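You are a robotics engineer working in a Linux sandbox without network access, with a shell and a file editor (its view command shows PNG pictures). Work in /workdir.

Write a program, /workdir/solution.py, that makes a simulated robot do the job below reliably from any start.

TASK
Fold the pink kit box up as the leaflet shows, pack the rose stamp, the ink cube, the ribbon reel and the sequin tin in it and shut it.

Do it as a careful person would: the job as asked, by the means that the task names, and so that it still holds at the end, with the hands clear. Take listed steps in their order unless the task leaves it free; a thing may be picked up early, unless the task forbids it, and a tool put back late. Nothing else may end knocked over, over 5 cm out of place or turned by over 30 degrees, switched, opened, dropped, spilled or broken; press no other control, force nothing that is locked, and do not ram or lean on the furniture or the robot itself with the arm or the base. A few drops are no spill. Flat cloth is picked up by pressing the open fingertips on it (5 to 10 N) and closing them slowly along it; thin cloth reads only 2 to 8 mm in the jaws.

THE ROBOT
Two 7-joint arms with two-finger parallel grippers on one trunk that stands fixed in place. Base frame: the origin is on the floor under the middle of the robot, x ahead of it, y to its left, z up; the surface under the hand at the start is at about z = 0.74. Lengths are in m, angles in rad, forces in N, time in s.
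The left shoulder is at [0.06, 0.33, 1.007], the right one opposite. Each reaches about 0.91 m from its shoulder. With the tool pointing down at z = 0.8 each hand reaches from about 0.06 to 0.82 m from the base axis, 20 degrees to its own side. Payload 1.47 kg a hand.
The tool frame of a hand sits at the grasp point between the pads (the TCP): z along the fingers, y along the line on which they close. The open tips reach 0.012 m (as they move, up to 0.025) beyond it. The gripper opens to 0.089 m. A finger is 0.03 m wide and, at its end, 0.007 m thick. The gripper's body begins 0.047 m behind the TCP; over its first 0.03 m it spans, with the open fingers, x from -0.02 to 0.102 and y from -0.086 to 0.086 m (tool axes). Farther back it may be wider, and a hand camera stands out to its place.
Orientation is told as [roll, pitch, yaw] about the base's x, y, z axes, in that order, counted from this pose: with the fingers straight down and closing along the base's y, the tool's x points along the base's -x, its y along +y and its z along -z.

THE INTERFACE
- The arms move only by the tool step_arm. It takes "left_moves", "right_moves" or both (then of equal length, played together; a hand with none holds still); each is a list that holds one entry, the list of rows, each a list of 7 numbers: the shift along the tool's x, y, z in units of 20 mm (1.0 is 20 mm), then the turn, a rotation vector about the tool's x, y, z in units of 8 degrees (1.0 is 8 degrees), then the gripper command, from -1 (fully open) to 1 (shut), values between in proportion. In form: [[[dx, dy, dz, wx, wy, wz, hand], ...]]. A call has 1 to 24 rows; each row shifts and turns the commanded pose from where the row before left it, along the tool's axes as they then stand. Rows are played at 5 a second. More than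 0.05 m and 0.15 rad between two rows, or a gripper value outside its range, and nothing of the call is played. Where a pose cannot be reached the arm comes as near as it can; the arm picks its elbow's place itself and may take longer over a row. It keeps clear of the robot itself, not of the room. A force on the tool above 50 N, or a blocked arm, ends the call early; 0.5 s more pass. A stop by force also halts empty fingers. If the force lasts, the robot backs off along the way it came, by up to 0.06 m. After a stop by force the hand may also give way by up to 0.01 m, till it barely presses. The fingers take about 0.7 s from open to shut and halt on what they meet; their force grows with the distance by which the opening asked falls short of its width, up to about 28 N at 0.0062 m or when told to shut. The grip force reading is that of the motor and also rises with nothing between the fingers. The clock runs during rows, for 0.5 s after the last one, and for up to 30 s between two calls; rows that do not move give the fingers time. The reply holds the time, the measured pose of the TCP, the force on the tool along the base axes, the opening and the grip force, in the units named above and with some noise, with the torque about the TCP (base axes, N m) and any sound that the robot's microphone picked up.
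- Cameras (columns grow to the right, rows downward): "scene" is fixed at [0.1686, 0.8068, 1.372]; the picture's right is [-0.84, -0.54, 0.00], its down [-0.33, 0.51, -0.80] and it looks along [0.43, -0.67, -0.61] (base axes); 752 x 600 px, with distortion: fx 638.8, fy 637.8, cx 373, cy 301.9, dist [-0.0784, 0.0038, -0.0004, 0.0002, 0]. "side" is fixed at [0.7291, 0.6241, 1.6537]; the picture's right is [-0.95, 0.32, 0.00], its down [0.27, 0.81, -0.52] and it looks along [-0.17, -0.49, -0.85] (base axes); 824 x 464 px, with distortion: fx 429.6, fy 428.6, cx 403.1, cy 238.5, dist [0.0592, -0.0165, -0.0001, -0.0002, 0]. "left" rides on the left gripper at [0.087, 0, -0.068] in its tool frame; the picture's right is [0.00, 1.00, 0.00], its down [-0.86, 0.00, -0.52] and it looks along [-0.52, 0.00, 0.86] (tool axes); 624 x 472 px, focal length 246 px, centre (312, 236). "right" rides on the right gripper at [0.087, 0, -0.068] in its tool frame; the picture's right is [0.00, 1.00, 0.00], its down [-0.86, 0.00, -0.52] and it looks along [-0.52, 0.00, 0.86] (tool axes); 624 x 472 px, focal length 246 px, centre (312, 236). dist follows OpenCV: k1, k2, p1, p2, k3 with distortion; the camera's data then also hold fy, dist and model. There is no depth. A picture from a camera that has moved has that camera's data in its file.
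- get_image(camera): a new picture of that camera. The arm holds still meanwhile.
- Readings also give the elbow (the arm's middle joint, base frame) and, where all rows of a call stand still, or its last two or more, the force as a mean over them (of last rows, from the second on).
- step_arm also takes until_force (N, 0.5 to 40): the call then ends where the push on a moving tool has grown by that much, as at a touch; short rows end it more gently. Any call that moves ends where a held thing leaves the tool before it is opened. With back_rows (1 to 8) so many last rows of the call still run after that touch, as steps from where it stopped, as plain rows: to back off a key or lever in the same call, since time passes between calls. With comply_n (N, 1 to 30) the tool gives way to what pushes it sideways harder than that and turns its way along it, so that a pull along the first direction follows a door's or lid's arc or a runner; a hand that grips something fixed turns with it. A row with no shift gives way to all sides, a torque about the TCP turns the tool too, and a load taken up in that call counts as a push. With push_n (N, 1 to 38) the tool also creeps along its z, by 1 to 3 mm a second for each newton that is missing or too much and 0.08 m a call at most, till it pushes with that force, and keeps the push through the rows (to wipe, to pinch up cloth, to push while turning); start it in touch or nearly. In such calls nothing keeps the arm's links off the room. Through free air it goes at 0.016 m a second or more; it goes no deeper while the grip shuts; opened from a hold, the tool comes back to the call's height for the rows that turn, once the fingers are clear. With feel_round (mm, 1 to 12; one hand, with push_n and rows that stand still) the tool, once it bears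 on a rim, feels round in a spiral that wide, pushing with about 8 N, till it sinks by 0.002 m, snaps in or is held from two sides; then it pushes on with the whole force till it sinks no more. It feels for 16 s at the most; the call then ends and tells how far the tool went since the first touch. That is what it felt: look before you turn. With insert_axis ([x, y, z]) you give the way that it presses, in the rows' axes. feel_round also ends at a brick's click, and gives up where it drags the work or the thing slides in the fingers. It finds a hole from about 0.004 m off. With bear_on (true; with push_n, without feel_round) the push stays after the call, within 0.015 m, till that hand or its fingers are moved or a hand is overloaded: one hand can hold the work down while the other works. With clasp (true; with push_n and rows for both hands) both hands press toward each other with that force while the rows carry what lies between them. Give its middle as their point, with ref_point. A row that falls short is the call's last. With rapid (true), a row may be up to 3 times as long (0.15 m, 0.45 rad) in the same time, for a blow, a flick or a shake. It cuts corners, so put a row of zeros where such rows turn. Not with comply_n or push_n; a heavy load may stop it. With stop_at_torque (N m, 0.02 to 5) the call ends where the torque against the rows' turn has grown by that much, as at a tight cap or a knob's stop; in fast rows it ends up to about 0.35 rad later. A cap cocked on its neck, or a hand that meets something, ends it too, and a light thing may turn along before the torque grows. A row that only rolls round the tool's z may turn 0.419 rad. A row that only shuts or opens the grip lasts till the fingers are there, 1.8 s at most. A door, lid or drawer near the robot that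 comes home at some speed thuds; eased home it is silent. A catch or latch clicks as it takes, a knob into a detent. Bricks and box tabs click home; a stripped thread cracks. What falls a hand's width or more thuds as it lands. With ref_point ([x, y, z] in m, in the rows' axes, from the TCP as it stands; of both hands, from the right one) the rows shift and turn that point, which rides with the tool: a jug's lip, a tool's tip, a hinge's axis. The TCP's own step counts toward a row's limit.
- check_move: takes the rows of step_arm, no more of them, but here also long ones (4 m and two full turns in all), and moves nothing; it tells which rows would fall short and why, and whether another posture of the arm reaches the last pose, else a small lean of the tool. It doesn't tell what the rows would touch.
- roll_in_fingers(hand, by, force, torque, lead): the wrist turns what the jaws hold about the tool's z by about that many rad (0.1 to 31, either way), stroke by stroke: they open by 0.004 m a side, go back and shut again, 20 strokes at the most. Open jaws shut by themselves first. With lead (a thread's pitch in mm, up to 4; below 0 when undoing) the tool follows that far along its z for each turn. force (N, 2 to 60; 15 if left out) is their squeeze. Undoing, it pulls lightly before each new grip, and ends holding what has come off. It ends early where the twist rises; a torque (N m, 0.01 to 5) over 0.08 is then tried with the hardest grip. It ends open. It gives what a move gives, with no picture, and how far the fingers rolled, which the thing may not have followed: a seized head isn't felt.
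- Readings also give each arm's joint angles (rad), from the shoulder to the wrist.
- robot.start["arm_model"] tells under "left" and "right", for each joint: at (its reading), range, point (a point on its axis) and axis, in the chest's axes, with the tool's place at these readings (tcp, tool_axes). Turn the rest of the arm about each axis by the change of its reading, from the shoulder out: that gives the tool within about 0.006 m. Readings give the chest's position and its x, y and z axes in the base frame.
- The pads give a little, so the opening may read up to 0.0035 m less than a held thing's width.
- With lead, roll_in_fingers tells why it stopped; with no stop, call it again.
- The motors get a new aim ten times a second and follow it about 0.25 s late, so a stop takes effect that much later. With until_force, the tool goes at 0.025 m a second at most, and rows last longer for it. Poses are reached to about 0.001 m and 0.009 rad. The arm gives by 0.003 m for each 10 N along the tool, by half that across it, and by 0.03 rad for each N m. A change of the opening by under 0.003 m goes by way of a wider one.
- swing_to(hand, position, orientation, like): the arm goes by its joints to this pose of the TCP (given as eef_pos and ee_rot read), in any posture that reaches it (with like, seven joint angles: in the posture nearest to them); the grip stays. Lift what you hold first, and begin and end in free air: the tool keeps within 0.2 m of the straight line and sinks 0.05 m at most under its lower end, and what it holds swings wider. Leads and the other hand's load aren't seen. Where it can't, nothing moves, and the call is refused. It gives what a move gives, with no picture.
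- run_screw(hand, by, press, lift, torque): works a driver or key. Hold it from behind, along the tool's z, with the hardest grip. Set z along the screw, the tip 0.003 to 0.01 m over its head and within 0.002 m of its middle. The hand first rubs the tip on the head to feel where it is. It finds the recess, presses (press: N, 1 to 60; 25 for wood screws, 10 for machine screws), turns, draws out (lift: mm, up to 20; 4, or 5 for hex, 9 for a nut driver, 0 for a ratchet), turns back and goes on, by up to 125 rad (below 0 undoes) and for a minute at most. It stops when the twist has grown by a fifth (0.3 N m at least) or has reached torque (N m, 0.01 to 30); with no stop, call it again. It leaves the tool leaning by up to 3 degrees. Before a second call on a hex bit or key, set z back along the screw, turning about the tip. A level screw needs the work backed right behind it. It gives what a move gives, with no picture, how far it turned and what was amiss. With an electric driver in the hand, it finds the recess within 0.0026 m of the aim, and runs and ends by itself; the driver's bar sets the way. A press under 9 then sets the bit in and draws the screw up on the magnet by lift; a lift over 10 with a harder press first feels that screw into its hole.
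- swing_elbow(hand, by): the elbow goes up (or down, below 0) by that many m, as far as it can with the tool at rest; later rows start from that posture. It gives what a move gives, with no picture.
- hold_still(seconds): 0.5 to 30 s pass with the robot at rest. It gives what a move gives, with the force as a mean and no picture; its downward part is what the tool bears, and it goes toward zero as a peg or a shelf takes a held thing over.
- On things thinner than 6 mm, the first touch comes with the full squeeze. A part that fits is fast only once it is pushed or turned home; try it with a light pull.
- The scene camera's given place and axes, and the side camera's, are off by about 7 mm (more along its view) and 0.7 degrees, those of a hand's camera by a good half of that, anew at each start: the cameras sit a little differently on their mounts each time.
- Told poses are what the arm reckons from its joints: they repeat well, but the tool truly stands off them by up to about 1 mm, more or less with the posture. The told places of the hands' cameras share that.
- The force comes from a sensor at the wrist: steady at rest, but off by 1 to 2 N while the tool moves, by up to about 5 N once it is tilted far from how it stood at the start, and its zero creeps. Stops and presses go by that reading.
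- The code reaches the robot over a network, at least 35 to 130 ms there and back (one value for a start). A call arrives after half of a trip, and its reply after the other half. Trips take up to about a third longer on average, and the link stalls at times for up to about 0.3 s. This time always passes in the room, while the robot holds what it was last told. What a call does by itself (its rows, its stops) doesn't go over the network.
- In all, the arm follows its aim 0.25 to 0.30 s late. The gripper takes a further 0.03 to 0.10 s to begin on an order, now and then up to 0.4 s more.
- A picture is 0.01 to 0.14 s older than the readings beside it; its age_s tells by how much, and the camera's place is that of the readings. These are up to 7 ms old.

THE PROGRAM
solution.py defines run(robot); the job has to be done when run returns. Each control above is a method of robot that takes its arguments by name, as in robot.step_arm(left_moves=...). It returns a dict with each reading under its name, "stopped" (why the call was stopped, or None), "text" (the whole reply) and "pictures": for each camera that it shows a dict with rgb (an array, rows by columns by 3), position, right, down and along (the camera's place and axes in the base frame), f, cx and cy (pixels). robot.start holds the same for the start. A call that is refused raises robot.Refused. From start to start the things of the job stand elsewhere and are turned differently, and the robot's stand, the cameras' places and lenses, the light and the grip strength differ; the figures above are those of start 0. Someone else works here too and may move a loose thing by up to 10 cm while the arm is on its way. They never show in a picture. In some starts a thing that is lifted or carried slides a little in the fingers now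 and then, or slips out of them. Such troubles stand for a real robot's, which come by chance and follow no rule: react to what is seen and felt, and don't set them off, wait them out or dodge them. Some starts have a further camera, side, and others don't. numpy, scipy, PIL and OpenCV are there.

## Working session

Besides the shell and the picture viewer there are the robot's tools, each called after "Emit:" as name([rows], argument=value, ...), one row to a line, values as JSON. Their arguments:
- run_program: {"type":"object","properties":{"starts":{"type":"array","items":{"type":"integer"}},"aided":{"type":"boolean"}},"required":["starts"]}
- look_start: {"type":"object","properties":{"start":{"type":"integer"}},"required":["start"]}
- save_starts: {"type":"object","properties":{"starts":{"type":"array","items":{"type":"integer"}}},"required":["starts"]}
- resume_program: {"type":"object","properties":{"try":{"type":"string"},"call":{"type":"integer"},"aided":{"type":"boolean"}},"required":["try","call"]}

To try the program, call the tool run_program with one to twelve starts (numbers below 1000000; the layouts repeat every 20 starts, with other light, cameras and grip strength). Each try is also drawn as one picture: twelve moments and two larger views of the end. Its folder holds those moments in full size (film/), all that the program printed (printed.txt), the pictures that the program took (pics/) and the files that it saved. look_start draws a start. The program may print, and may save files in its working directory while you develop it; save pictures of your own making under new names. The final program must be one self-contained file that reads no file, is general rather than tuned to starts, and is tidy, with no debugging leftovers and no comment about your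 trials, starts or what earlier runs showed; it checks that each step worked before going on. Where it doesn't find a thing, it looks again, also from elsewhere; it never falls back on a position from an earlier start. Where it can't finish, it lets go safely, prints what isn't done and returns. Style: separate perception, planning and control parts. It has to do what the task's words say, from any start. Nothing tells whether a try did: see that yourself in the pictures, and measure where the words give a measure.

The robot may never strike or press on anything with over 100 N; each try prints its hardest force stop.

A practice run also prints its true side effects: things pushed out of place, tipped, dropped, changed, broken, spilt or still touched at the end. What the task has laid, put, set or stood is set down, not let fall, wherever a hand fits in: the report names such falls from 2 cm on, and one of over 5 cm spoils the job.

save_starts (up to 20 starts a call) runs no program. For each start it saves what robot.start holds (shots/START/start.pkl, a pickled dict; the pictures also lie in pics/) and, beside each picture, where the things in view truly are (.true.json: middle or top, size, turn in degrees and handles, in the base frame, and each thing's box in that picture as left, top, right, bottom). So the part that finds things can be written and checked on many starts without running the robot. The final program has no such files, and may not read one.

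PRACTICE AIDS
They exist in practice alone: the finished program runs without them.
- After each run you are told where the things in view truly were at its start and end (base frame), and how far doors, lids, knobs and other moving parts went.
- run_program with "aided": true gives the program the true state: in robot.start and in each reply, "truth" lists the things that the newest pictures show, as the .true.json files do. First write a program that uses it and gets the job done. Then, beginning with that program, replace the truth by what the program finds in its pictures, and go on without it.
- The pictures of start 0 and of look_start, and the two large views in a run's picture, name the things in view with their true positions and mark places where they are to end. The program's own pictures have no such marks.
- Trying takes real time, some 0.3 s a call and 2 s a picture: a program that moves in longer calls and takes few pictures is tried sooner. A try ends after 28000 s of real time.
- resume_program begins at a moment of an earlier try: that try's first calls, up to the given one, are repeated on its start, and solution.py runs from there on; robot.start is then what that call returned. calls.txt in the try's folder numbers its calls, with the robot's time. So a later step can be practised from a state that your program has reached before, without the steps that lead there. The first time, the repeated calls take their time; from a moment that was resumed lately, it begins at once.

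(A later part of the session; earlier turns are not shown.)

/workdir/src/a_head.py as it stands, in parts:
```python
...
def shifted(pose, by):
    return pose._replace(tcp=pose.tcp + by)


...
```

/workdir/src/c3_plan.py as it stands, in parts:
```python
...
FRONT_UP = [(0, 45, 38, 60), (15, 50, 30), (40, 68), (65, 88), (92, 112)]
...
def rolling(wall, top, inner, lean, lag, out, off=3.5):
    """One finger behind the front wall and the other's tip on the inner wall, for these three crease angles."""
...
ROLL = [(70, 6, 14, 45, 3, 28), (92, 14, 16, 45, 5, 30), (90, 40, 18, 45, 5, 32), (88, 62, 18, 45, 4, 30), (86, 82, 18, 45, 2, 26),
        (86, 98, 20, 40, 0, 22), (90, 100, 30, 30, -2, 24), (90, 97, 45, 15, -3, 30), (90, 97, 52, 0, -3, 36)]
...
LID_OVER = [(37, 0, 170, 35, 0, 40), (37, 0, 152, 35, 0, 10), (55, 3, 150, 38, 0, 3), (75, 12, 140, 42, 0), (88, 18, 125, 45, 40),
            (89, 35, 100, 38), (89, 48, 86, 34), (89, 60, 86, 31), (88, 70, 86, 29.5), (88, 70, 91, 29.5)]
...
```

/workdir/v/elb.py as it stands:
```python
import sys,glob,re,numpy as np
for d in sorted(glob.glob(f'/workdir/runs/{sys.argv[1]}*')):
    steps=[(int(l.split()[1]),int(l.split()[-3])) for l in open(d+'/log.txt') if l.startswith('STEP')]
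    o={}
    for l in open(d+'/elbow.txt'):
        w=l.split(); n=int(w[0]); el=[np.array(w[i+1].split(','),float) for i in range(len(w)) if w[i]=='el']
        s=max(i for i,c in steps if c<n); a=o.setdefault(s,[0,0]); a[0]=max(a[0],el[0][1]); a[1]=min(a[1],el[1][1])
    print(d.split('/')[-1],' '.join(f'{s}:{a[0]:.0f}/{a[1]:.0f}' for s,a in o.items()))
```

Emit:
run_program(starts=[74,97,88,64,75,61], aided=true)

```text
start 74: the program ran to its end; ended at 1053 s after 591 calls; force stops 0; side effects: none; picture: runs/059_start74/film.png
truly, at the start (base frame, m): pink kit box middle [0.579, 0.024, 0.741], turned -20.0 degrees; rose stamp middle [0.666, -0.245, 0.751], turned 63.0 degrees; pink kit box inside top [0.58, 0.026, 0.743], turned -20.0 degrees; ink cube middle [0.687, 0.43, 0.75], turned -151.0 degrees; ribbon reel middle [0.505, -0.288, 0.75], turned 51.0 degrees; sequin tin middle [0.504, 0.466, 0.751], turned -116.0 degrees; pink kit box left lid wing middle [0.564, 0.272, 0.741], turned to 0.0 degrees (shut 90.0, open 0.0); pink kit box lid flap middle [0.693, 0.333, 0.741], turned to 0.0 degrees (shut 90.0, open 0.0); pink kit box lid middle [0.657, 0.235, 0.741], turned to 0.0 degrees (shut 90.0, open 0.0); pink kit box left back ear middle [0.516, 0.169, 0.741], turned to 0.0 degrees (shut 90.0, open 0.0); pink kit box left front ear middle [0.437, -0.046, 0.741], turned to -0.0 degrees (shut 90.0, open 0.0); pink kit box back wall middle [0.619, 0.132, 0.741], turned to -0.0 degrees (shut 90.0, open 0.0); pink kit box inner wall middle [0.52, -0.137, 0.741], turned to -0.0 degrees (shut 90.0, open 0.0); pink kit box wall top middle [0.53, -0.111, 0.741], turned to -0.0 degrees (shut 90.0, open 0.0); pink kit box right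 lid wing middle [0.751, 0.204, 0.741], turned to 0.0 degrees (shut 90.0, open 0.0); pink kit box front wall middle [0.54, -0.084, 0.741], turned to -0.0 degrees (shut 90.0, open 0.0)
truly, at the end (base frame, m): pink kit box middle [0.499, -0.01, 0.741], turned -1.0 degrees; rose stamp middle [0.531, -0.04, 0.754], turned -1.0 degrees; pink kit box inside top [0.499, -0.009, 0.743], turned -1.0 degrees; ink cube middle [0.457, 0.025, 0.753], turned 178.0 degrees; ribbon reel middle [0.459, -0.037, 0.753], turned 49.0 degrees; sequin tin middle [0.536, 0.023, 0.754], turned -117.0 degrees; pink kit box wall top middle [0.497, -0.096, 0.793], turned to 86.5 degrees (shut 90.0, open 0.0); pink kit box front wall middle [0.497, -0.1, 0.767], turned to 89.4 degrees (shut 90.0, open 0.0); pink kit box lid flap middle [0.497, -0.089, 0.772], turned to 89.1 degrees (shut 90.0, open 0.0); pink kit box inner wall middle [0.497, -0.092, 0.768], turned to 92.7 degrees (shut 90.0, open 0.0); pink kit box right front ear middle [0.552, -0.097, 0.767], turned to 89.6 degrees (shut 90.0, open 0.0); pink kit box left front ear middle [0.442, -0.095, 0.767], turned to 89.6 degrees (shut 90.0, open 0.0); pink kit box back wall middle [0.5, 0.079, 0.767], turned to 89.0 degrees (shut 90.0, open 0.0); pink kit box left back ear middle [0.444, 0.077, 0.767], turned to 89.5 degrees (shut 90.0, open 0.0); pink kit box right back ear middle [0.556, 0.075, 0.767], turned to 89.5 degrees (shut 90.0, open 0.0); pink kit box lid middle [0.499, -0.004, 0.793], turned to 90.8 degrees (shut 90.0, open 0.0)
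truly, parts that move: pink kit box left lid wing turns from 90 (shut) to 0 (open) degrees: 0 at the start, 0 to 146 on the way, 87.8 at the end; pink kit box lid flap turns from 90 (shut) to 0 (open) degrees: 0 at the start, 0 to 117.5 on the way, 89.1 at the end; pink kit box lid turns from 90 (shut) to 0 (open) degrees: 0 at the start, -0.4 to 90.8 on the way, 90.8 at the end; pink kit box left back ear turns from 90 (shut) to 0 (open) degrees: 0 at the start, -24.7 to 159.3 on the way, 89.5 at the end; pink kit box left front ear turns from 90 (shut) to 0 (open) degrees: -0 at the start, -24.8 to 159.1 on the way, 89.6 at the end; pink kit box back wall turns from 90 (shut) to 0 (open) degrees: -0 at the start, -0.2 to 90.5 on the way, 89 at the end; pink kit box inner wall turns from 90 (shut) to 0 (open) degrees: -0 at the start, -0 to 103.5 on the way, 92.7 at the end; pink kit box wall top turns from 90 (shut) to 0 (open) degrees: -0 at the start, -0.8 to 97.2 on the way, 86.5 at the end
591 DONE t 1053

start 97: the program ran to its end; ended at 918 s after 456 calls; force stops 0; side effects: none; picture: runs/059_start97/film.png
truly, at the start (base frame, m): pink kit box middle [0.567, -0.015, 0.741], turned -174.0 degrees; rose stamp middle [0.541, -0.428, 0.751], turned 18.0 degrees; pink kit box inside top [0.568, -0.017, 0.743], turned -174.0 degrees; ink cube middle [0.54, 0.239, 0.75], turned 62.0 degrees; ribbon reel middle [0.455, -0.435, 0.75], turned -65.0 degrees; sequin tin middle [0.557, 0.35, 0.751], turned -29.0 degrees; pink kit box right lid wing middle [0.492, -0.252, 0.741], turned to 0.0 degrees (shut 90.0, open 0.0); pink kit box lid middle [0.591, -0.238, 0.741], turned to 0.0 degrees (shut 90.0, open 0.0); pink kit box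 lid flap middle [0.601, -0.342, 0.741], turned to 0.0 degrees (shut 90.0, open 0.0); pink kit box left lid wing middle [0.69, -0.231, 0.741], turned to 0.0 degrees (shut 90.0, open 0.0); pink kit box back wall middle [0.579, -0.129, 0.741], turned to -0.0 degrees (shut 90.0, open 0.0); pink kit box right back ear middle [0.47, -0.14, 0.741], turned to 0.0 degrees (shut 90.0, open 0.0); pink kit box left back ear middle [0.688, -0.117, 0.741], turned to 0.0 degrees (shut 90.0, open 0.0); pink kit box right front ear middle [0.447, 0.088, 0.741], turned to -0.0 degrees (shut 90.0, open 0.0); pink kit box right side middle [0.458, -0.026, 0.741], turned to 0.0 degrees (shut 90.0, open 0.0); pink kit box wall top middle [0.553, 0.128, 0.741], turned to -0.0 degrees (shut 90.0, open 0.0)
truly, at the end (base frame, m): pink kit box middle [0.446, 0.015, 0.741], turned -179.0 degrees; rose stamp middle [0.477, 0.045, 0.754], turned 1.0 degrees; pink kit box inside top [0.446, 0.013, 0.743], turned -179.0 degrees; ink cube middle [0.407, -0.023, 0.753], turned 91.0 degrees; ribbon reel middle [0.406, 0.039, 0.753], turned -64.0 degrees; sequin tin middle [0.482, -0.017, 0.754], turned -27.0 degrees; pink kit box wall top middle [0.445, 0.101, 0.793], turned to 83.9 degrees (shut 90.0, open 0.0); pink kit box front wall middle [0.445, 0.104, 0.767], turned to 89.5 degrees (shut 90.0, open 0.0); wild rose die middle [0.504, 0.543, 0.776], turned -65.0 degrees; pink kit box inner wall middle [0.445, 0.097, 0.768], turned to 95.5 degrees (shut 90.0, open 0.0); pink kit box lid flap middle [0.445, 0.093, 0.772], turned to 88.5 degrees (shut 90.0, open 0.0); pink kit box left front ear middle [0.5, 0.102, 0.767], turned to 89.6 degrees (shut 90.0, open 0.0); pink kit box right front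 ear middle [0.39, 0.1, 0.767], turned to 89.6 degrees (shut 90.0, open 0.0); pink kit box back wall middle [0.448, -0.075, 0.767], turned to 88.6 degrees (shut 90.0, open 0.0); heart die middle [0.579, 0.545, 0.776], turned -117.0 degrees; pink kit box right back ear middle [0.392, -0.072, 0.767], turned to 89.5 degrees (shut 90.0, open 0.0)
truly, parts that move: pink kit box right lid wing turns from 90 (shut) to 0 (open) degrees: 0 at the start, 0 to 153.3 on the way, 91.6 at the end; pink kit box lid turns from 90 (shut) to 0 (open) degrees: 0 at the start, -0.4 to 91.2 on the way, 91.1 at the end; pink kit box lid flap turns from 90 (shut) to 0 (open) degrees: 0 at the start, 0 to 118.3 on the way, 88.5 at the end; pink kit box left lid wing turns from 90 (shut) to 0 (open) degrees: 0 at the start, 0 to 155 on the way, 92.7 at the end; pink kit box back wall turns from 90 (shut) to 0 (open) degrees: -0 at the start, -0.2 to 90.5 on the way, 88.6 at the end; pink kit box right back ear turns from 90 (shut) to 0 (open) degrees: 0 at the start, -29.3 to 158.3 on the way, 89.5 at the end; pink kit box left back ear turns from 90 (shut) to 0 (open) degrees: 0 at the start, -27.9 to 158.7 on the way, 89.5 at the end; pink kit box right front ear turns from 90 (shut) to 0 (open) degrees: -0 at the start, -29.4 to 159.5 on the way, 89.6 at the end
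456 DONE t 918

start 88: the program ran to its end; ended at 1048 s after 528 calls; force stops 0; side effects: none; picture: runs/059_start88/film.png
truly, at the start (base frame, m): pink kit box middle [0.475, -0.056, 0.741], turned -7.0 degrees; rose stamp middle [0.708, -0.248, 0.751], turned 102.0 degrees; pink kit box inside top [0.476, -0.055, 0.743], turned -7.0 degrees; ink cube middle [0.623, 0.3, 0.75], turned -83.0 degrees; ribbon reel middle [0.424, -0.424, 0.75], turned -178.0 degrees; sequin tin middle [0.642, 0.032, 0.751], turned 64.0 degrees; pink kit box left lid wing middle [0.405, 0.182, 0.741], turned to 0.0 degrees (shut 90.0, open 0.0); pink kit box lid middle [0.503, 0.166, 0.741], turned to 0.0 degrees (shut 90.0, open 0.0); pink kit box left back ear middle [0.381, 0.071, 0.741], turned to 0.0 degrees (shut 90.0, open 0.0); pink kit box back wall middle [0.49, 0.058, 0.741], turned to -0.0 degrees (shut 90.0, open 0.0); pink kit box lid flap middle [0.516, 0.27, 0.741], turned to 0.0 degrees (shut 90.0, open 0.0); pink kit box right lid wing middle [0.602, 0.157, 0.741], turned to 0.0 degrees (shut 90.0, open 0.0); pink kit box right back ear middle [0.598, 0.044, 0.741], turned to 0.0 degrees (shut 90.0, open 0.0); pink kit box left side middle [0.367, -0.043, 0.741], turned to 0.0 degrees (shut 90.0, open 0.0); pink kit box inner wall middle [0.454, -0.227, 0.741], turned to 0.0 degrees (shut 90.0, open 0.0); pink kit box wall top middle [0.458, -0.199, 0.741], turned to -0.0 degrees (shut 90.0, open 0.0)
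truly, at the end (base frame, m): pink kit box middle [0.394, -0.064, 0.741], turned 0.0 degrees; rose stamp middle [0.429, -0.095, 0.754], turned 180.0 degrees; pink kit box inside top [0.394, -0.062, 0.743], turned 0.0 degrees; ink cube middle [0.349, -0.025, 0.753], turned -90.0 degrees; ribbon reel middle [0.355, -0.086, 0.753], turned -178.0 degrees; sequin tin middle [0.434, -0.03, 0.754], turned -117.0 degrees; pink kit box wall top middle [0.394, -0.15, 0.793], turned to 89.4 degrees (shut 90.0, open 0.0); pink kit box front wall middle [0.394, -0.153, 0.767], turned to 89.4 degrees (shut 90.0, open 0.0); pink kit box lid flap middle [0.394, -0.142, 0.772], turned to 88.6 degrees (shut 90.0, open 0.0); pink kit box inner wall middle [0.394, -0.146, 0.767], turned to 89.8 degrees (shut 90.0, open 0.0); pink kit box right front ear middle [0.449, -0.15, 0.767], turned to 89.6 degrees (shut 90.0, open 0.0); pink kit box left front ear middle [0.339, -0.15, 0.767], turned to 89.6 degrees (shut 90.0, open 0.0); wild rose die middle [0.454, 0.543, 0.776], turned -65.0 degrees; pink kit box lid middle [0.394, -0.058, 0.793], turned to 91.3 degrees (shut 90.0, open 0.0); heart die middle [0.529, 0.545, 0.776], turned -117.0 degrees; pink kit box right lid wing middle [0.472, -0.061, 0.773], turned to 92.2 degrees (shut 90.0, open 0.0)
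truly, parts that move: pink kit box left lid wing turns from 90 (shut) to 0 (open) degrees: 0 at the start, 0 to 152.5 on the way, 91.1 at the end; pink kit box lid turns from 90 (shut) to 0 (open) degrees: 0 at the start, -0.5 to 91.6 on the way, 91.3 at the end; pink kit box left back ear turns from 90 (shut) to 0 (open) degrees: 0 at the start, -30.5 to 159 on the way, 89.5 at the end; pink kit box back wall turns from 90 (shut) to 0 (open) degrees: -0 at the start, -0.2 to 90.5 on the way, 88.6 at the end; pink kit box lid flap turns from 90 (shut) to 0 (open) degrees: 0 at the start, 0 to 118 on the way, 88.6 at the end; pink kit box right lid wing turns from 90 (shut) to 0 (open) degrees: 0 at the start, 0 to 154.3 on the way, 92.2 at the end; pink kit box right back ear turns from 90 (shut) to 0 (open) degrees: 0 at the start, -27.9 to 159.7 on the way, 89.5 at the end; pink kit box left side turns from 90 (shut) to 0 (open) degrees: 0 at the start, 0 to 147.4 on the way, 89.2 at the end
339 Could not pack the rose stamp: stopped in row 14 (right hand): the held thing left the tool; the commanded pose is now the measured one
375 Could not pack the rose stamp: stopped in row 15 (right hand): the held thing left the tool; the commanded pose is now the measured one
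445 Could not pack the ribbon reel: the box is not in sight
528 DONE t 1048

start 64: the program ran to its end; ended at 928 s after 492 calls; force stops 0; side effects: none; picture: runs/059_start64/film.png
truly, at the start (base frame, m): pink kit box middle [0.485, 0.034, 0.741], turned -11.0 degrees; rose stamp middle [0.511, -0.24, 0.751], turned -14.0 degrees; pink kit box inside top [0.486, 0.036, 0.743], turned -11.0 degrees; ink cube middle [0.436, 0.46, 0.75], turned 132.0 degrees; ribbon reel middle [0.581, -0.342, 0.75], turned -125.0 degrees; sequin tin middle [0.359, 0.307, 0.751], turned -141.0 degrees; pink kit box inner wall middle [0.452, -0.135, 0.741], turned to -0.0 degrees (shut 90.0, open 0.0); pink kit box wall top middle [0.458, -0.107, 0.741], turned to -0.0 degrees (shut 90.0, open 0.0); pink kit box front wall middle [0.463, -0.079, 0.741], turned to -0.0 degrees (shut 90.0, open 0.0); pink kit box left front ear middle [0.356, -0.058, 0.741], turned to -0.0 degrees (shut 90.0, open 0.0); pink kit box left back ear middle [0.4, 0.167, 0.741], turned to 0.0 degrees (shut 90.0, open 0.0); pink kit box right front ear middle [0.571, -0.1, 0.741], turned to -0.0 degrees (shut 90.0, open 0.0); pink kit box left lid wing middle [0.432, 0.277, 0.741], turned to 0.0 degrees (shut 90.0, open 0.0); pink kit box back wall middle [0.508, 0.147, 0.741], turned to -0.0 degrees (shut 90.0, open 0.0); pink kit box lid middle [0.529, 0.254, 0.741], turned to 0.0 degrees (shut 90.0, open 0.0); pink kit box left side middle [0.378, 0.055, 0.741], turned to 0.0 degrees (shut 90.0, open 0.0)
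truly, at the end (base frame, m): pink kit box middle [0.396, -0.014, 0.741], turned 0.0 degrees; rose stamp middle [0.428, -0.044, 0.754], turned 1.0 degrees; pink kit box inside top [0.396, -0.013, 0.743], turned 0.0 degrees; ink cube middle [0.353, 0.023, 0.753], turned 90.0 degrees; ribbon reel middle [0.356, -0.04, 0.753], turned -125.0 degrees; sequin tin middle [0.427, 0.019, 0.754], turned -141.0 degrees; pink kit box wall top middle [0.395, -0.1, 0.793], turned to 82.6 degrees (shut 90.0, open 0.0); pink kit box front wall middle [0.395, -0.104, 0.767], turned to 89.5 degrees (shut 90.0, open 0.0); pink kit box inner wall middle [0.395, -0.097, 0.768], turned to 96.5 degrees (shut 90.0, open 0.0); pink kit box lid flap middle [0.395, -0.093, 0.772], turned to 88.8 degrees (shut 90.0, open 0.0); pink kit box right front ear middle [0.45, -0.101, 0.767], turned to 89.6 degrees (shut 90.0, open 0.0); pink kit box left front ear middle [0.34, -0.1, 0.767], turned to 89.6 degrees (shut 90.0, open 0.0); pink kit box back wall middle [0.396, 0.075, 0.767], turned to 88.6 degrees (shut 90.0, open 0.0); pink kit box left back ear middle [0.341, 0.072, 0.767], turned to 89.5 degrees (shut 90.0, open 0.0); pink kit box right back ear middle [0.452, 0.071, 0.767], turned to 89.5 degrees (shut 90.0, open 0.0); pink kit box lid middle [0.396, -0.008, 0.793], turned to 91.0 degrees (shut 90.0, open 0.0)
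truly, parts that move: pink kit box inner wall turns from 90 (shut) to 0 (open) degrees: -0 at the start, -0 to 108.9 on the way, 96.5 at the end; pink kit box wall top turns from 90 (shut) to 0 (open) degrees: -0 at the start, -0.9 to 89.3 on the way, 82.6 at the end; pink kit box front wall turns from 90 (shut) to 0 (open) degrees: -0 at the start, -0.1 to 90.7 on the way, 89.5 at the end; pink kit box left front ear turns from 90 (shut) to 0 (open) degrees: -0 at the start, -27.8 to 160.2 on the way, 89.6 at the end; pink kit box left back ear turns from 90 (shut) to 0 (open) degrees: 0 at the start, -27.8 to 159.2 on the way, 89.5 at the end; pink kit box right front ear turns from 90 (shut) to 0 (open) degrees: -0 at the start, -39.1 to 156.8 on the way, 89.6 at the end; pink kit box left lid wing turns from 90 (shut) to 0 (open) degrees: 0 at the start, 0 to 149.6 on the way, 89.3 at the end; pink kit box back wall turns from 90 (shut) to 0 (open) degrees: -0 at the start, -0.3 to 90.5 on the way, 88.6 at the end
492 DONE t 928

start 75: the program ran to its end; ended at 862 s after 475 calls; force stops 0; side effects: none; picture: runs/059_start75/film.png
truly, at the start (base frame, m): pink kit box middle [0.497, 0.007, 0.741], turned -17.0 degrees; rose stamp middle [0.668, -0.41, 0.751], turned 106.0 degrees; pink kit box inside top [0.498, 0.008, 0.743], turned -17.0 degrees; ink cube middle [0.62, 0.405, 0.75], turned -169.0 degrees; ribbon reel middle [0.455, -0.281, 0.75], turned 141.0 degrees; sequin tin middle [0.562, 0.425, 0.751], turned 178.0 degrees; pink kit box left lid wing middle [0.467, 0.253, 0.741], turned to 0.0 degrees (shut 90.0, open 0.0); pink kit box left back ear middle [0.425, 0.148, 0.741], turned to 0.0 degrees (shut 90.0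, open 0.0); pink kit box lid middle [0.561, 0.222, 0.741], turned to 0.0 degrees (shut 90.0, open 0.0); pink kit box inner wall middle [0.448, -0.158, 0.741], turned to -0.0 degrees (shut 90.0, open 0.0); pink kit box lid flap middle [0.591, 0.322, 0.741], turned to 0.0 degrees (shut 90.0, open 0.0); pink kit box wall top middle [0.456, -0.131, 0.741], turned to -0.0 degrees (shut 90.0, open 0.0); pink kit box back wall middle [0.53, 0.117, 0.741], turned to -0.0 degrees (shut 90.0, open 0.0); pink kit box front wall middle [0.465, -0.103, 0.741], turned to -0.0 degrees (shut 90.0, open 0.0); pink kit box left front ear middle [0.36, -0.072, 0.741], turned to -0.0 degrees (shut 90.0, open 0.0); pink kit box right front ear middle [0.57, -0.135, 0.741], turned to -0.0 degrees (shut 90.0, open 0.0)
truly, at the end (base frame, m): pink kit box middle [0.442, 0.007, 0.741], turned 0.0 degrees; rose stamp middle [0.668, -0.41, 0.751], turned 106.0 degrees; pink kit box inside top [0.442, 0.009, 0.743], turned 0.0 degrees; ink cube middle [0.62, 0.405, 0.75], turned -169.0 degrees; ribbon reel middle [0.454, -0.336, 0.75], turned 140.0 degrees; sequin tin middle [0.562, 0.425, 0.751], turned 178.0 degrees; pink kit box inner wall middle [0.441, -0.116, 0.783], turned to 60.4 degrees (shut 90.0, open 0.0); pink kit box left front ear middle [0.385, -0.081, 0.769], turned to 83.8 degrees (shut 90.0, open 0.0); pink kit box right front ear middle [0.499, -0.082, 0.769], turned to 82.8 degrees (shut 90.0, open 0.0); pink kit box left back ear middle [0.385, 0.097, 0.769], turned to 83.6 degrees (shut 90.0, open 0.0); pink kit box wall top middle [0.441, -0.131, 0.761], turned to 52.2 degrees (shut 90.0, open 0.0); pink kit box right back ear middle [0.501, 0.096, 0.769], turned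 to 82.8 degrees (shut 90.0, open 0.0); pink kit box front wall middle [0.441, -0.106, 0.75], turned to 18.8 degrees (shut 90.0, open 0.0); pink kit box left side middle [0.356, 0.008, 0.767], turned to 85.6 degrees (shut 90.0, open 0.0); pink kit box back wall middle [0.443, 0.122, 0.742], turned to 0.2 degrees (shut 90.0, open 0.0); pink kit box right side middle [0.528, 0.007, 0.767], turned to 85.2 degrees (shut 90.0, open 0.0)
truly, parts that move: pink kit box left lid wing turns from 90 (shut) to 0 (open) degrees: 0 at the start, 0 to 0 on the way, -0 at the end; pink kit box left back ear turns from 90 (shut) to 0 (open) degrees: 0 at the start, -28.9 to 159.7 on the way, 83.6 at the end; pink kit box lid turns from 90 (shut) to 0 (open) degrees: 0 at the start, -0.4 to 1.3 on the way, -0.4 at the end; pink kit box inner wall turns from 90 (shut) to 0 (open) degrees: -0 at the start, -0 to 109.6 on the way, 60.4 at the end; pink kit box lid flap turns from 90 (shut) to 0 (open) degrees: 0 at the start, 0 to 0.1 on the way, 0.1 at the end; pink kit box wall top turns from 90 (shut) to 0 (open) degrees: -0 at the start, -0.8 to 91 on the way, 52.2 at the end; pink kit box back wall turns from 90 (shut) to 0 (open) degrees: -0 at the start, -0.1 to 2.8 on the way, 0.2 at the end; pink kit box front wall turns from 90 (shut) to 0 (open) degrees: -0 at the start, -0.1 to 90.8 on the way, 18.8 at the end
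225 Could not raise the front wall: stopped in row 7 (right hand): the arm was blocked (forearm on something outside); the commanded pose is now the measured one
313 Could not roll the inner wall over and lock it: the tabs did not click
382 Could not roll the inner wall over and lock it: the tabs did not click
472 Could not roll the inner wall over and lock it: the tabs did not click
475 GAVE UP roll the inner wall over and lock it

start 61: the program ran to its end; ended at 883 s after 460 calls; force stops 0; side effects: none; picture: runs/059_start61/film.png
truly, at the start (base frame, m): pink kit box middle [0.602, 0.02, 0.741], turned 28.0 degrees; rose stamp middle [0.581, -0.246, 0.751], turned -69.0 degrees; pink kit box inside top [0.601, 0.021, 0.743], turned 28.0 degrees; ink cube middle [0.538, 0.414, 0.75], turned 71.0 degrees; ribbon reel middle [0.684, -0.296, 0.75], turned -28.0 degrees; sequin tin middle [0.605, 0.447, 0.751], turned -49.0 degrees; pink kit box lid flap middle [0.447, 0.31, 0.741], turned to 0.0 degrees (shut 90.0, open 0.0); pink kit box left side middle [0.506, -0.032, 0.741], turned to 0.0 degrees (shut 90.0, open 0.0); pink kit box lid middle [0.496, 0.217, 0.741], turned to -0.0 degrees (shut 90.0, open 0.0); pink kit box left front ear middle [0.56, -0.133, 0.741], turned to -0.0 degrees (shut 90.0, open 0.0); pink kit box left lid wing middle [0.407, 0.173, 0.741], turned to 0.0 degrees (shut 90.0, open 0.0); pink kit box right lid wing middle [0.582, 0.267, 0.741], turned to 0.0 degrees (shut 90.0, open 0.0); pink kit box left back ear middle [0.452, 0.069, 0.741], turned to 0.0 degrees (shut 90.0, open 0.0); pink kit box back wall middle [0.548, 0.121, 0.741], turned to -0.0 degrees (shut 90.0, open 0.0); pink kit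 box front wall middle [0.657, -0.081, 0.741], turned to -0.0 degrees (shut 90.0, open 0.0); pink kit box wall top middle [0.67, -0.107, 0.741], turned to -0.0 degrees (shut 90.0, open 0.0)
truly, at the end (base frame, m): pink kit box middle [0.546, -0.008, 0.741], turned 0.0 degrees; rose stamp middle [0.578, -0.037, 0.754], turned 0.0 degrees; pink kit box inside top [0.546, -0.006, 0.743], turned 0.0 degrees; ink cube middle [0.504, 0.026, 0.753], turned 90.0 degrees; ribbon reel middle [0.508, -0.034, 0.753], turned -28.0 degrees; sequin tin middle [0.573, 0.027, 0.754], turned -49.0 degrees; pink kit box wall top middle [0.546, -0.094, 0.793], turned to 84.9 degrees (shut 90.0, open 0.0); pink kit box front wall middle [0.546, -0.097, 0.767], turned to 89.5 degrees (shut 90.0, open 0.0); pink kit box lid flap middle [0.546, -0.087, 0.772], turned to 88.6 degrees (shut 90.0, open 0.0); pink kit box inner wall middle [0.546, -0.091, 0.768], turned to 95.0 degrees (shut 90.0, open 0.0); pink kit box right front ear middle [0.601, -0.094, 0.767], turned to 89.6 degrees (shut 90.0, open 0.0); pink kit box left front ear middle [0.491, -0.094, 0.767], turned to 89.6 degrees (shut 90.0, open 0.0); pink kit box back wall middle [0.547, 0.081, 0.767], turned to 89.1 degrees (shut 90.0, open 0.0); pink kit box right back ear middle [0.603, 0.078, 0.767], turned to 89.5 degrees (shut 90.0, open 0.0); pink kit box left back ear middle [0.491, 0.078, 0.767], turned to 89.5 degrees (shut 90.0, open 0.0); pink kit box lid middle [0.546, -0.002, 0.793], turned to 90.6 degrees (shut 90.0, open 0.0)
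truly, parts that move: pink kit box lid flap turns from 90 (shut) to 0 (open) degrees: 0 at the start, 0 to 117.5 on the way, 88.6 at the end; pink kit box left side turns from 90 (shut) to 0 (open) degrees: 0 at the start, 0 to 145.4 on the way, 88.9 at the end; pink kit box lid turns from 90 (shut) to 0 (open) degrees: -0 at the start, -0.6 to 90.6 on the way, 90.6 at the end; pink kit box left front ear turns from 90 (shut) to 0 (open) degrees: -0 at the start, -25.8 to 157.6 on the way, 89.6 at the end; pink kit box left lid wing turns from 90 (shut) to 0 (open) degrees: 0 at the start, 0 to 152.1 on the way, 90.9 at the end; pink kit box right lid wing turns from 90 (shut) to 0 (open) degrees: 0 at the start, 0 to 157.6 on the way, 94.3 at the end; pink kit box left back ear turns from 90 (shut) to 0 (open) degrees: 0 at the start, -25.7 to 159.2 on the way, 89.5 at the end; pink kit box back wall turns from 90 (shut) to 0 (open) degrees: -0 at the start, -0.2 to 90.5 on the way, 89.1 at the end
460 DONE t 883
```

```bash
cd /workdir; ./py v/elb.py 059 | sed -E 's/:[0-9]+\//:/g'; ./lg 059_start75 8 10 | head -64; awk '$1>=214 && $1<=226 {print $1,$2,$11,$12,$13,$14,$15,$16,$17,$18}' runs/059_start75/elbow.txt
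```

```text
059_start61 0:-330 1:-343 2:-264 3:-285 4:-285 5:-273 6:-318 7:-270 8:-340 9:-380 10:-233 11:-175 12:-175 13:-321 14:-300 15:-322 16:-322 17:-321 18:-321 19:-320
059_start64 0:-351 1:-241 2:-164 3:-189 4:-213 5:-194 6:-300 7:-354 8:-318 9:-340 10:-288 11:-220 12:-223 13:-348 14:-349 15:-380 16:-380 17:-402 18:-383 19:-365
059_start74 0:-364 1:-345 2:-306 3:-298 4:-297 5:-266 6:-340 7:-279 8:-322 9:-345 10:-203 11:-142 12:-145 13:-356 14:-343 15:-347 16:-334 17:-338 18:-338 19:-340
059_start75 0:-412 1:-387 2:-203 3:-246 4:-361 5:-358 6:-336 7:-378 8:-430 9:-400
059_start88 0:-482 1:-140 2:-173 3:-184 4:-231 5:-227 6:-326 7:-330 8:-327 9:-347 10:-300 11:-242 12:-245 13:-351 14:-437 15:-329 16:-470 17:-336 18:-364 19:-349
059_start97 0:-467 1:-403 2:-318 3:-326 4:-333 5:-318 6:-339 7:-333 8:-333 9:-333 10:-378 11:-333 12:-354 13:-352 14:-438 15:-311 16:-357 17:-351 18:-351 19:-401
STEP 8 raise the front wall call 207 t 361
 210 SWING right 126.9,-346.1,1296.9 off 0.1,-0.0,0.6
F215 q0.96 err -0.3,-1.6,0.1 
 218 SWING right 139.0,-348.9,1292.9 off -0.5,0.2,0.2
 220 touch r 0.7,-160.3,3.8 g88.8/0 F0.3,0.3,-0.3  
 221 get_under r -0.0,-149.9,3.2 g89.0/0 F0.1,-6.3,3.0  
 222 get_under r -0.1,-137.6,33.4 g89.0/1 F-1.7,-14.6,6.2 b442,-9,0 IW=22 WT=15
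 223 get_under r -0.5,-158.4,3.8 g88.8/0 F0.3,0.2,-0.3  IW=6 WT=0
 224 get_under r -0.3,-142.6,22.2 g89.0/0 F-0.5,-9.4,1.5  IW=17 WT=9
 225 raise_front r 1.1,-147.2,31.7 g59.9/1 F0.5,-0.5,-1.0 b442,-6,0 IW=13 WT=7 FW=10
  [225] the right forearm leant on something, up to 36 N
  [225] stopped in row 7 (right hand): the arm was blocked (forearm on something outside); the commanded pose is now the measured one
PRINT 225 Could not raise the front wall: stopped in row 7 (right hand): the arm was blocked (forearm on something outside); the commanded p
  [226] the right forearm leant on something, up to 29 N
  [226] stopped in row 2 (right hand): the arm was blocked (forearm on something outside); the commanded pose is now the measured one
  [227] the right forearm leant on something, up to 11 N
  [228] the right forearm leant on something, up to 11 N
 229 SWING right 163.9,-379.9,1280.9 off -0.1,-0.3,-0.1
  [229] the right forearm leant on something, up to 8 N
F248 q0.90 err -0.9,-0.7,0.1 
MEASURE 248 front wall 2.0 true 0.4
SPOT 248 rose stamp 666.0,-412.5 err -2.0,-2.5 -0
SPOT 248 ink cube 618.0,403.0 err -2.0,-2.0 1
SPOT 248 ribbon reel 453.0,-337.5 err -1.0,-1.5 0
SPOT 248 sequin tin 560.5,424.0 err -1.5,-1.0 0
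F254 q1.00* err -0.7,-2.4,0.1 
F261 q0.95* err -0.3,-2.3,0.0 
 263 touch r -0.5,-159.4,3.7 g86.4/0 F0.3,0.3,-0.1  
 264 get_under r 1.3,-150.4,3.1 g88.0/4 F-0.0,-6.1,1.9  
 265 get_under r 1.1,-134.2,32.9 g88.3/5 F-0.4,-7.2,3.3  IW=33 WT=16
 266 get_under r 1.4,-158.8,4.2 g86.4/0 F0.2,0.3,-0.3  IW=13 WT=2
 267 get_under r 0.9,-141.3,21.4 g87.5/4 F-0.1,-5.3,1.2  IW=25 WT=10
 268 raise_front r 0.6,-145.6,49.3 g45.1/0 F-0.2,-0.3,-1.7  FW=15
 269 raise_front r 0.8,-55.7,83.8 g45.1/0 F-0.5,-1.2,0.1  IW=19 WT=8 FW=88 LS=86 RS=85 LFE=89 RFE=89
 270 raise_front r 1.4,-152.6,114.5 g44.8/0 F0.1,0.6,-0.4  IW=13 WT=3 FW=42 LFE=84 RFE=83
F274 q0.87* err 1.1,1.6,-0.0 
MEASURE 274 front wall 46.0 true 42.2
STEP 9 roll the inner wall over and lock it call 274 t 476
F277 q0.91* err 1.1,0.4,-0.0 
 280 lock_front r 0.8,-165.9,44.5 g0.0/23 F-0.2,0.7,-0.2  
 281 lock_front r 1.1,-116.8,77.0 g14.0/0 F-0.2,-0.1,-0.3  IW=15 FW=72 LFE=87 RFE=86
 282 lock_front r 1.3,-84.0,73.3 g28.1/0 F0.7,-1.9,0.4  IW=22 WT=10 FW=90 LFE=90 RFE=91
 283 lock_front r 1.3,-78.0,59.8 g47.5/0 F-0.2,-2.2,3.2  IW=32 WT=22 LFE=94 RFE=93
 284 lock_front r 1.0,-74.2,47.2 g51.6/2 F0.8,0.5,4.1  WT=42
 285 lock_front r 1.3,-74.3,38.7 g45.6/3 F-0.2,1.7,5.2  WT=63 FW=87 LFE=91
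 286 lock_front r 1.0,-76.8,34.8 g35.9/3 F0.5,2.1,3.3  IW=54 LFE=89 RFE=89
 287 lock_front r 1.0,-75.8,30.6 g30.8/2 F0.3,-0.5,5.8  IW=63 WT=69 FW=90 LS=87 RS=87 LFE=92 RFE=92
 288 lock_front r 0.5,-76.0,26.4 g28.1/3 F-1.7,-1.9,4.4  WT=80
 289 lock_front r 0.2,-76.1,22.7 g27.5/3 F-0.4,-1.8,3.8  IW=61 WT=88 LS=89 RS=89
 290 lock_front r 0.4,-81.1,20.4 g48.3/1 F-1.0,1.9,1.5  IW=63 WT=85 FW=88 LFE=89 RFE=89
 291 lock_front r 0.9,-87.6,19.1 g15.9/8 F-0.7,2.7,3.9  IW=110 WT=69 FW=90
 292 lock_front r 0.5,-81.7,19.9 g48.3/0 F-0.1,0.2,-0.3  
 293 lock_front r 0.4,-82.8,63.1 g0.0/23 F-0.1,0.5,0.5  IW=63 WT=46 FW=53 LFE=86 RFE=86
 294 touch r 1.0,-81.3,54.6 g0.0/23 F-1.6,0.4,3.4  IW=72 WT=49 LFE=88 RFE=88
 295 lock_front r 0.1,-84.9,74.6 g47.5/0 F0.1,0.3,-0.4  IW=62 WT=46 FW=51 LFE=86 RFE=86
 296 lock_front r 1.0,-98.0,25.3 g52.9/13 F-3.8,-17.7,16.9  IW=37 WT=91 FW=20 LFE=83 RFE=83
 297 lock_front r -0.5,-93.7,17.2 g12.7/1 F0.6,0.3,1.1 b441,8,0 IW=90 WT=84 FW=19 LS=86 RS=86 LFE=96 RFE=96
 298 lock_front r -0.1,-85.4,20.0 g48.3/1 F-0.3,-1.2,1.4  IW=85 WT=74 FW=16 LFE=92 RFE=92
 299 lock_front r -0.1,-85.7,62.8 g0.0/23 F0.0,0.4,-0.4  IW=60 WT=52 FW=30 LFE=84 RFE=83
 300 touch r -0.0,-85.6,34.2 g0.0/23 F0.5,0.8,0.4  IW=78 WT=64 FW=16 LFE=87 RFE=87
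 301 lock_front r -0.3,-85.3,74.1 g48.1/0 F0.1,0.1,-0.4  IW=47 WT=39 FW=30 LFE=84 RFE=83
 302 lock_front r -0.3,-86.3,19.1 g48.3/0 F0.5,0.1,0.6  IW=84 WT=71 FW=3
 303 lock_front r -0.0,-94.0,16.6 g10.8/0 F1.2,0.5,1.7  IW=89 WT=82 FW=10 LFE=90 RFE=90
 304 lock_front r -0.3,-85.3,19.4 g48.3/0 F-0.0,-0.9,1.1  IW=83 WT=73 FW=8 LFE=87 RFE=87
216 step_arm r 440.9,-165.1,841.6 yaw 180 el 148.1,-385.9,1286.1 q -1.1,0.3,1.5,2.4,-0.4,0.8,0.7
217 step_arm r 441.1,-172.8,822.0 yaw 180 el 156.9,-397.9,1279.8 q -1.1,0.3,1.4,2.4,-0.4,0.7,0.7
218 swing_to r 441.5,-172.8,822.0 yaw 180 el 139.0,-348.9,1292.9 q -0.9,0.2,1.3,2.5,-0.2,0.6,0.5
219 step_arm r 443.0,-173.1,761.3 yaw -180 el 195.9,-372.0,1268.1 q -0.6,0.4,0.9,2.5,-0.5,0.5,0.7
220 step_arm r 442.7,-173.7,755.7 yaw -180 el 200.0,-372.1,1266.0 q -0.6,0.4,0.9,2.5,-0.5,0.5,0.7
221 step_arm r 442.0,-163.2,755.0 yaw 180 el 203.9,-368.0,1265.0 q -0.5,0.4,0.9,2.4,-0.5,0.5,0.8
222 step_arm r 441.9,-150.8,785.2 yaw 179 el 184.0,-359.2,1275.9 q -0.6,0.3,1.0,2.4,-0.4,0.6,0.7
223 step_arm r 441.5,-171.8,755.7 yaw 180 el 200.0,-369.0,1266.9 q -0.6,0.4,0.9,2.5,-0.5,0.5,0.7
224 step_arm r 441.7,-155.9,774.0 yaw 180 el 191.0,-364.2,1271.8 q -0.6,0.3,0.9,2.4,-0.4,0.5,0.7
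225 step_arm r 443.1,-167.0,791.1 yaw -180 el 176.2,-429.9,1261.9 q -1.0,0.5,1.2,2.5,-0.2,0.4,0.4
226 step_arm r 442.4,-165.8,792.9 yaw -180 el 175.0,-430.0,1263.0 q -1.0,0.5,1.3,2.5,-0.2,0.4,0.4
```

```bash
cd /workdir
for r in 057_start63 057_start69 057_start70 057_start73 057_start77 059_start74 059_start97 059_start88 059_start64 059_start61; do echo "== $r"; ./lg $r 9 10 | grep -v -E "^F|STEP|SWING" | tail -n +11 | sed -E 's/ (lock_front|touch) [rl] [^,]+,/ /; s/ [LR](FE|BE|S)=[0-9]+//g; s/ b[-0-9,]+//; s/^ +[0-9]+ //; s/ F[^,]+,/ F/' | grep -E "=|click" | cut -c1-60| tr '\n' '|'; echo; done; grep -A2 -E "^ 294 " runs/059_start75/log.txt | cut -c1-170
```

```text
== 057_start63
-76.5,26.9 g27.9/2 F0.5,4.8  IW=53 WT=89|-79.6,21.5 g21.3/11 F-3.3,3.1  IW=63 WT=96 FW=89|-82.7,19.5 g48.5/2 F2.0,0.4  IW=55 WT=95|-88.6,18.6 g16.0/6 F4.3,2.6 IW=105 WT=76|-83.2,19.7 g48.5/0 F-0.4,-0.1  IW=101 WT=78|-83.4,53.9 g0.0/22 F-0.3,1.3  IW=91 WT=88|  [178] heard: click, click|
== 057_start69
-76.4,24.6 g26.9/2 F2.3,0.8  IW=51|-82.9,20.4 g48.3/1 F2.3,1.6  IW=54|-87.3,19.1 g16.8/8 F6.0,2.7  IW=108 WT=70 FW=90|-87.9,17.3 g15.7/8 F4.5,-0.2  IW=110|-83.3,20.0 g47.6/0 F0.2,-0.3 IW=104 WT=75|-84.1,54.2 g0.0/23 F0.4,1.6  IW=96 WT=84|  [202] heard: click, click|
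== 057_start70
-76.1,26.6 g27.6/1 F1.1,3.8  IW=56 WT=87|-75.7,23.4 g27.6/1 F2.1,2.3  IW=58 WT=90|-83.1,19.7 g48.4/1 F1.7,1.2  WT=92|-87.3,18.4 g15.6/6 F6.5,-0.1 IW=109 WT=71 FW=90|-83.5,19.9 g48.4/0 F-0.4,-0.3  IW=104 WT=75|-84.3,54.3 g0.0/20 F-1.3,1.6  IW=96 WT=84|  [193] heard: click, click|
== 057_start73
-76.8,29.7 g31.5/2 F2.2,4.5  IW=48 WT=88|-76.4,25.5 g28.1/1 F2.1,3.6  IW=50 WT=96 FW=88|-76.4,22.4 g27.7/1 F2.4,3.1  IW=55|-85.9,18.6 g16.3/9 F8.1,4.6 IW=109 WT=70 FW=90|-86.7,16.2 g15.6/8 F7.6,0.0  WT=71|-83.4,20.0 g47.9/0 F0.1,-0.2  IW=104 WT=75|-83.5,54.8 g0.0/22 F0.5,1.9  IW=96 WT=83|  [255] heard: click, click|
== 057_start77
-75.6,26.8 g27.6/4 F3.8,2.2  IW=45 WT=96 FW=88|-76.2,23.8 g26.8/2 F1.6,3.6  IW=51|-87.4,19.4 g15.6/7 F5.4,2.9  IW=105 WT=75 FW=90|-83.2,20.3 g47.6/0 F0.0,-0.4  IW=99 WT=80|-84.1,54.7 g0.0/22 F-0.5,1.2  IW=95 WT=84|  [196] heard: click, click|
== 059_start74
-75.1,33.3 g31.9/3 F1.7,2.2 IW=31|-75.8,31.2 g31.6/3 F3.1,5.4  IW=36|-76.3,27.0 g29.3/2 F1.9,4.8  IW=43 WT=97 FW=88|-75.5,21.8 g27.5/2 F3.0,0.4  IW=52|-87.5,18.4 g15.7/6 F6.0,2.4 IW=104 WT=77 FW=90|-83.6,19.7 g48.1/0 F0.1,-0.8  IW=98 WT=81|  [319] heard: click, click|-83.6,54.1 g0.0/21 F-0.2,1.2 IW=93 WT=86|
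== 059_start97
-86.9,19.5 g16.4/6 F3.6,4.2  IW=108 WT=70 FW=90|-87.8,15.9 g15.5/9 F6.1,0.1  IW=110|-83.1,19.9 g48.0/0 F-0.2,0.0  IW=104 WT=75|-84.4,54.0 g0.0/19 F-1.6,3.9  IW=95 WT=84|  [239] heard: click, click|
== 059_start88
-76.3,30.8 g31.5/3 F4.6,4.2  IW=41|-77.1,26.9 g28.3/2 F2.0,4.3  IW=46 WT=97 FW=88|-76.3,23.3 g26.9/1 F3.0,2.4  IW=53|-87.5,19.2 g15.6/6 F7.9,1.5 IW=105 WT=75|-83.6,19.5 g47.6/0 F-0.3,-0.6 IW=99 WT=80|-84.8,54.3 g0.0/17 F-0.6,1.6  IW=90 WT=90|  [227] heard: click, click|
== 059_start64
-75.5,26.0 g27.1/2 F1.8,3.0  IW=63 WT=82 FW=87|-76.0,22.0 g27.1/1 F2.4,1.8  WT=88|-86.4,18.4 g15.6/7 F9.1,-0.9  IW=109 WT=71 FW=90|-82.5,20.4 g48.5/0 F0.6,-0.3  IW=104 WT=75|-83.5,54.0 g0.0/23 F0.1,2.2  IW=96 WT=83|  [246] heard: click, click|
== 059_start61
-76.0,24.0 g26.3/2 F2.0,3.0  IW=51|-83.1,20.8 g48.7/2 F1.8,2.3  IW=53|-87.4,18.8 g15.7/6 F6.0,1.6  IW=107 WT=73 FW=90|-84.1,19.4 g47.9/0 F0.0,-0.3  IW=99 WT=80|-84.5,54.3 g0.0/21 F-1.1,2.8 IW=95 WT=84|  [235] heard: click, click|
 294 lock_front/touch r 1.0,-81.3,54.6 g0.0/23 F-1.6,0.4,3.4  IW=72 WT=49 LFE=88 RFE=88
 295 lock_front r 0.1,-84.9,74.6 g47.5/0 F0.1,0.3,-0.4  IW=62 WT=46 FW=51 LFE=86 RFE=86
 296 lock_front r 1.0,-98.0,25.3 g52.9/13 F-3.8,-17.7,16.9  IW=37 WT=91 FW=20 LFE=83 RFE=83
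```

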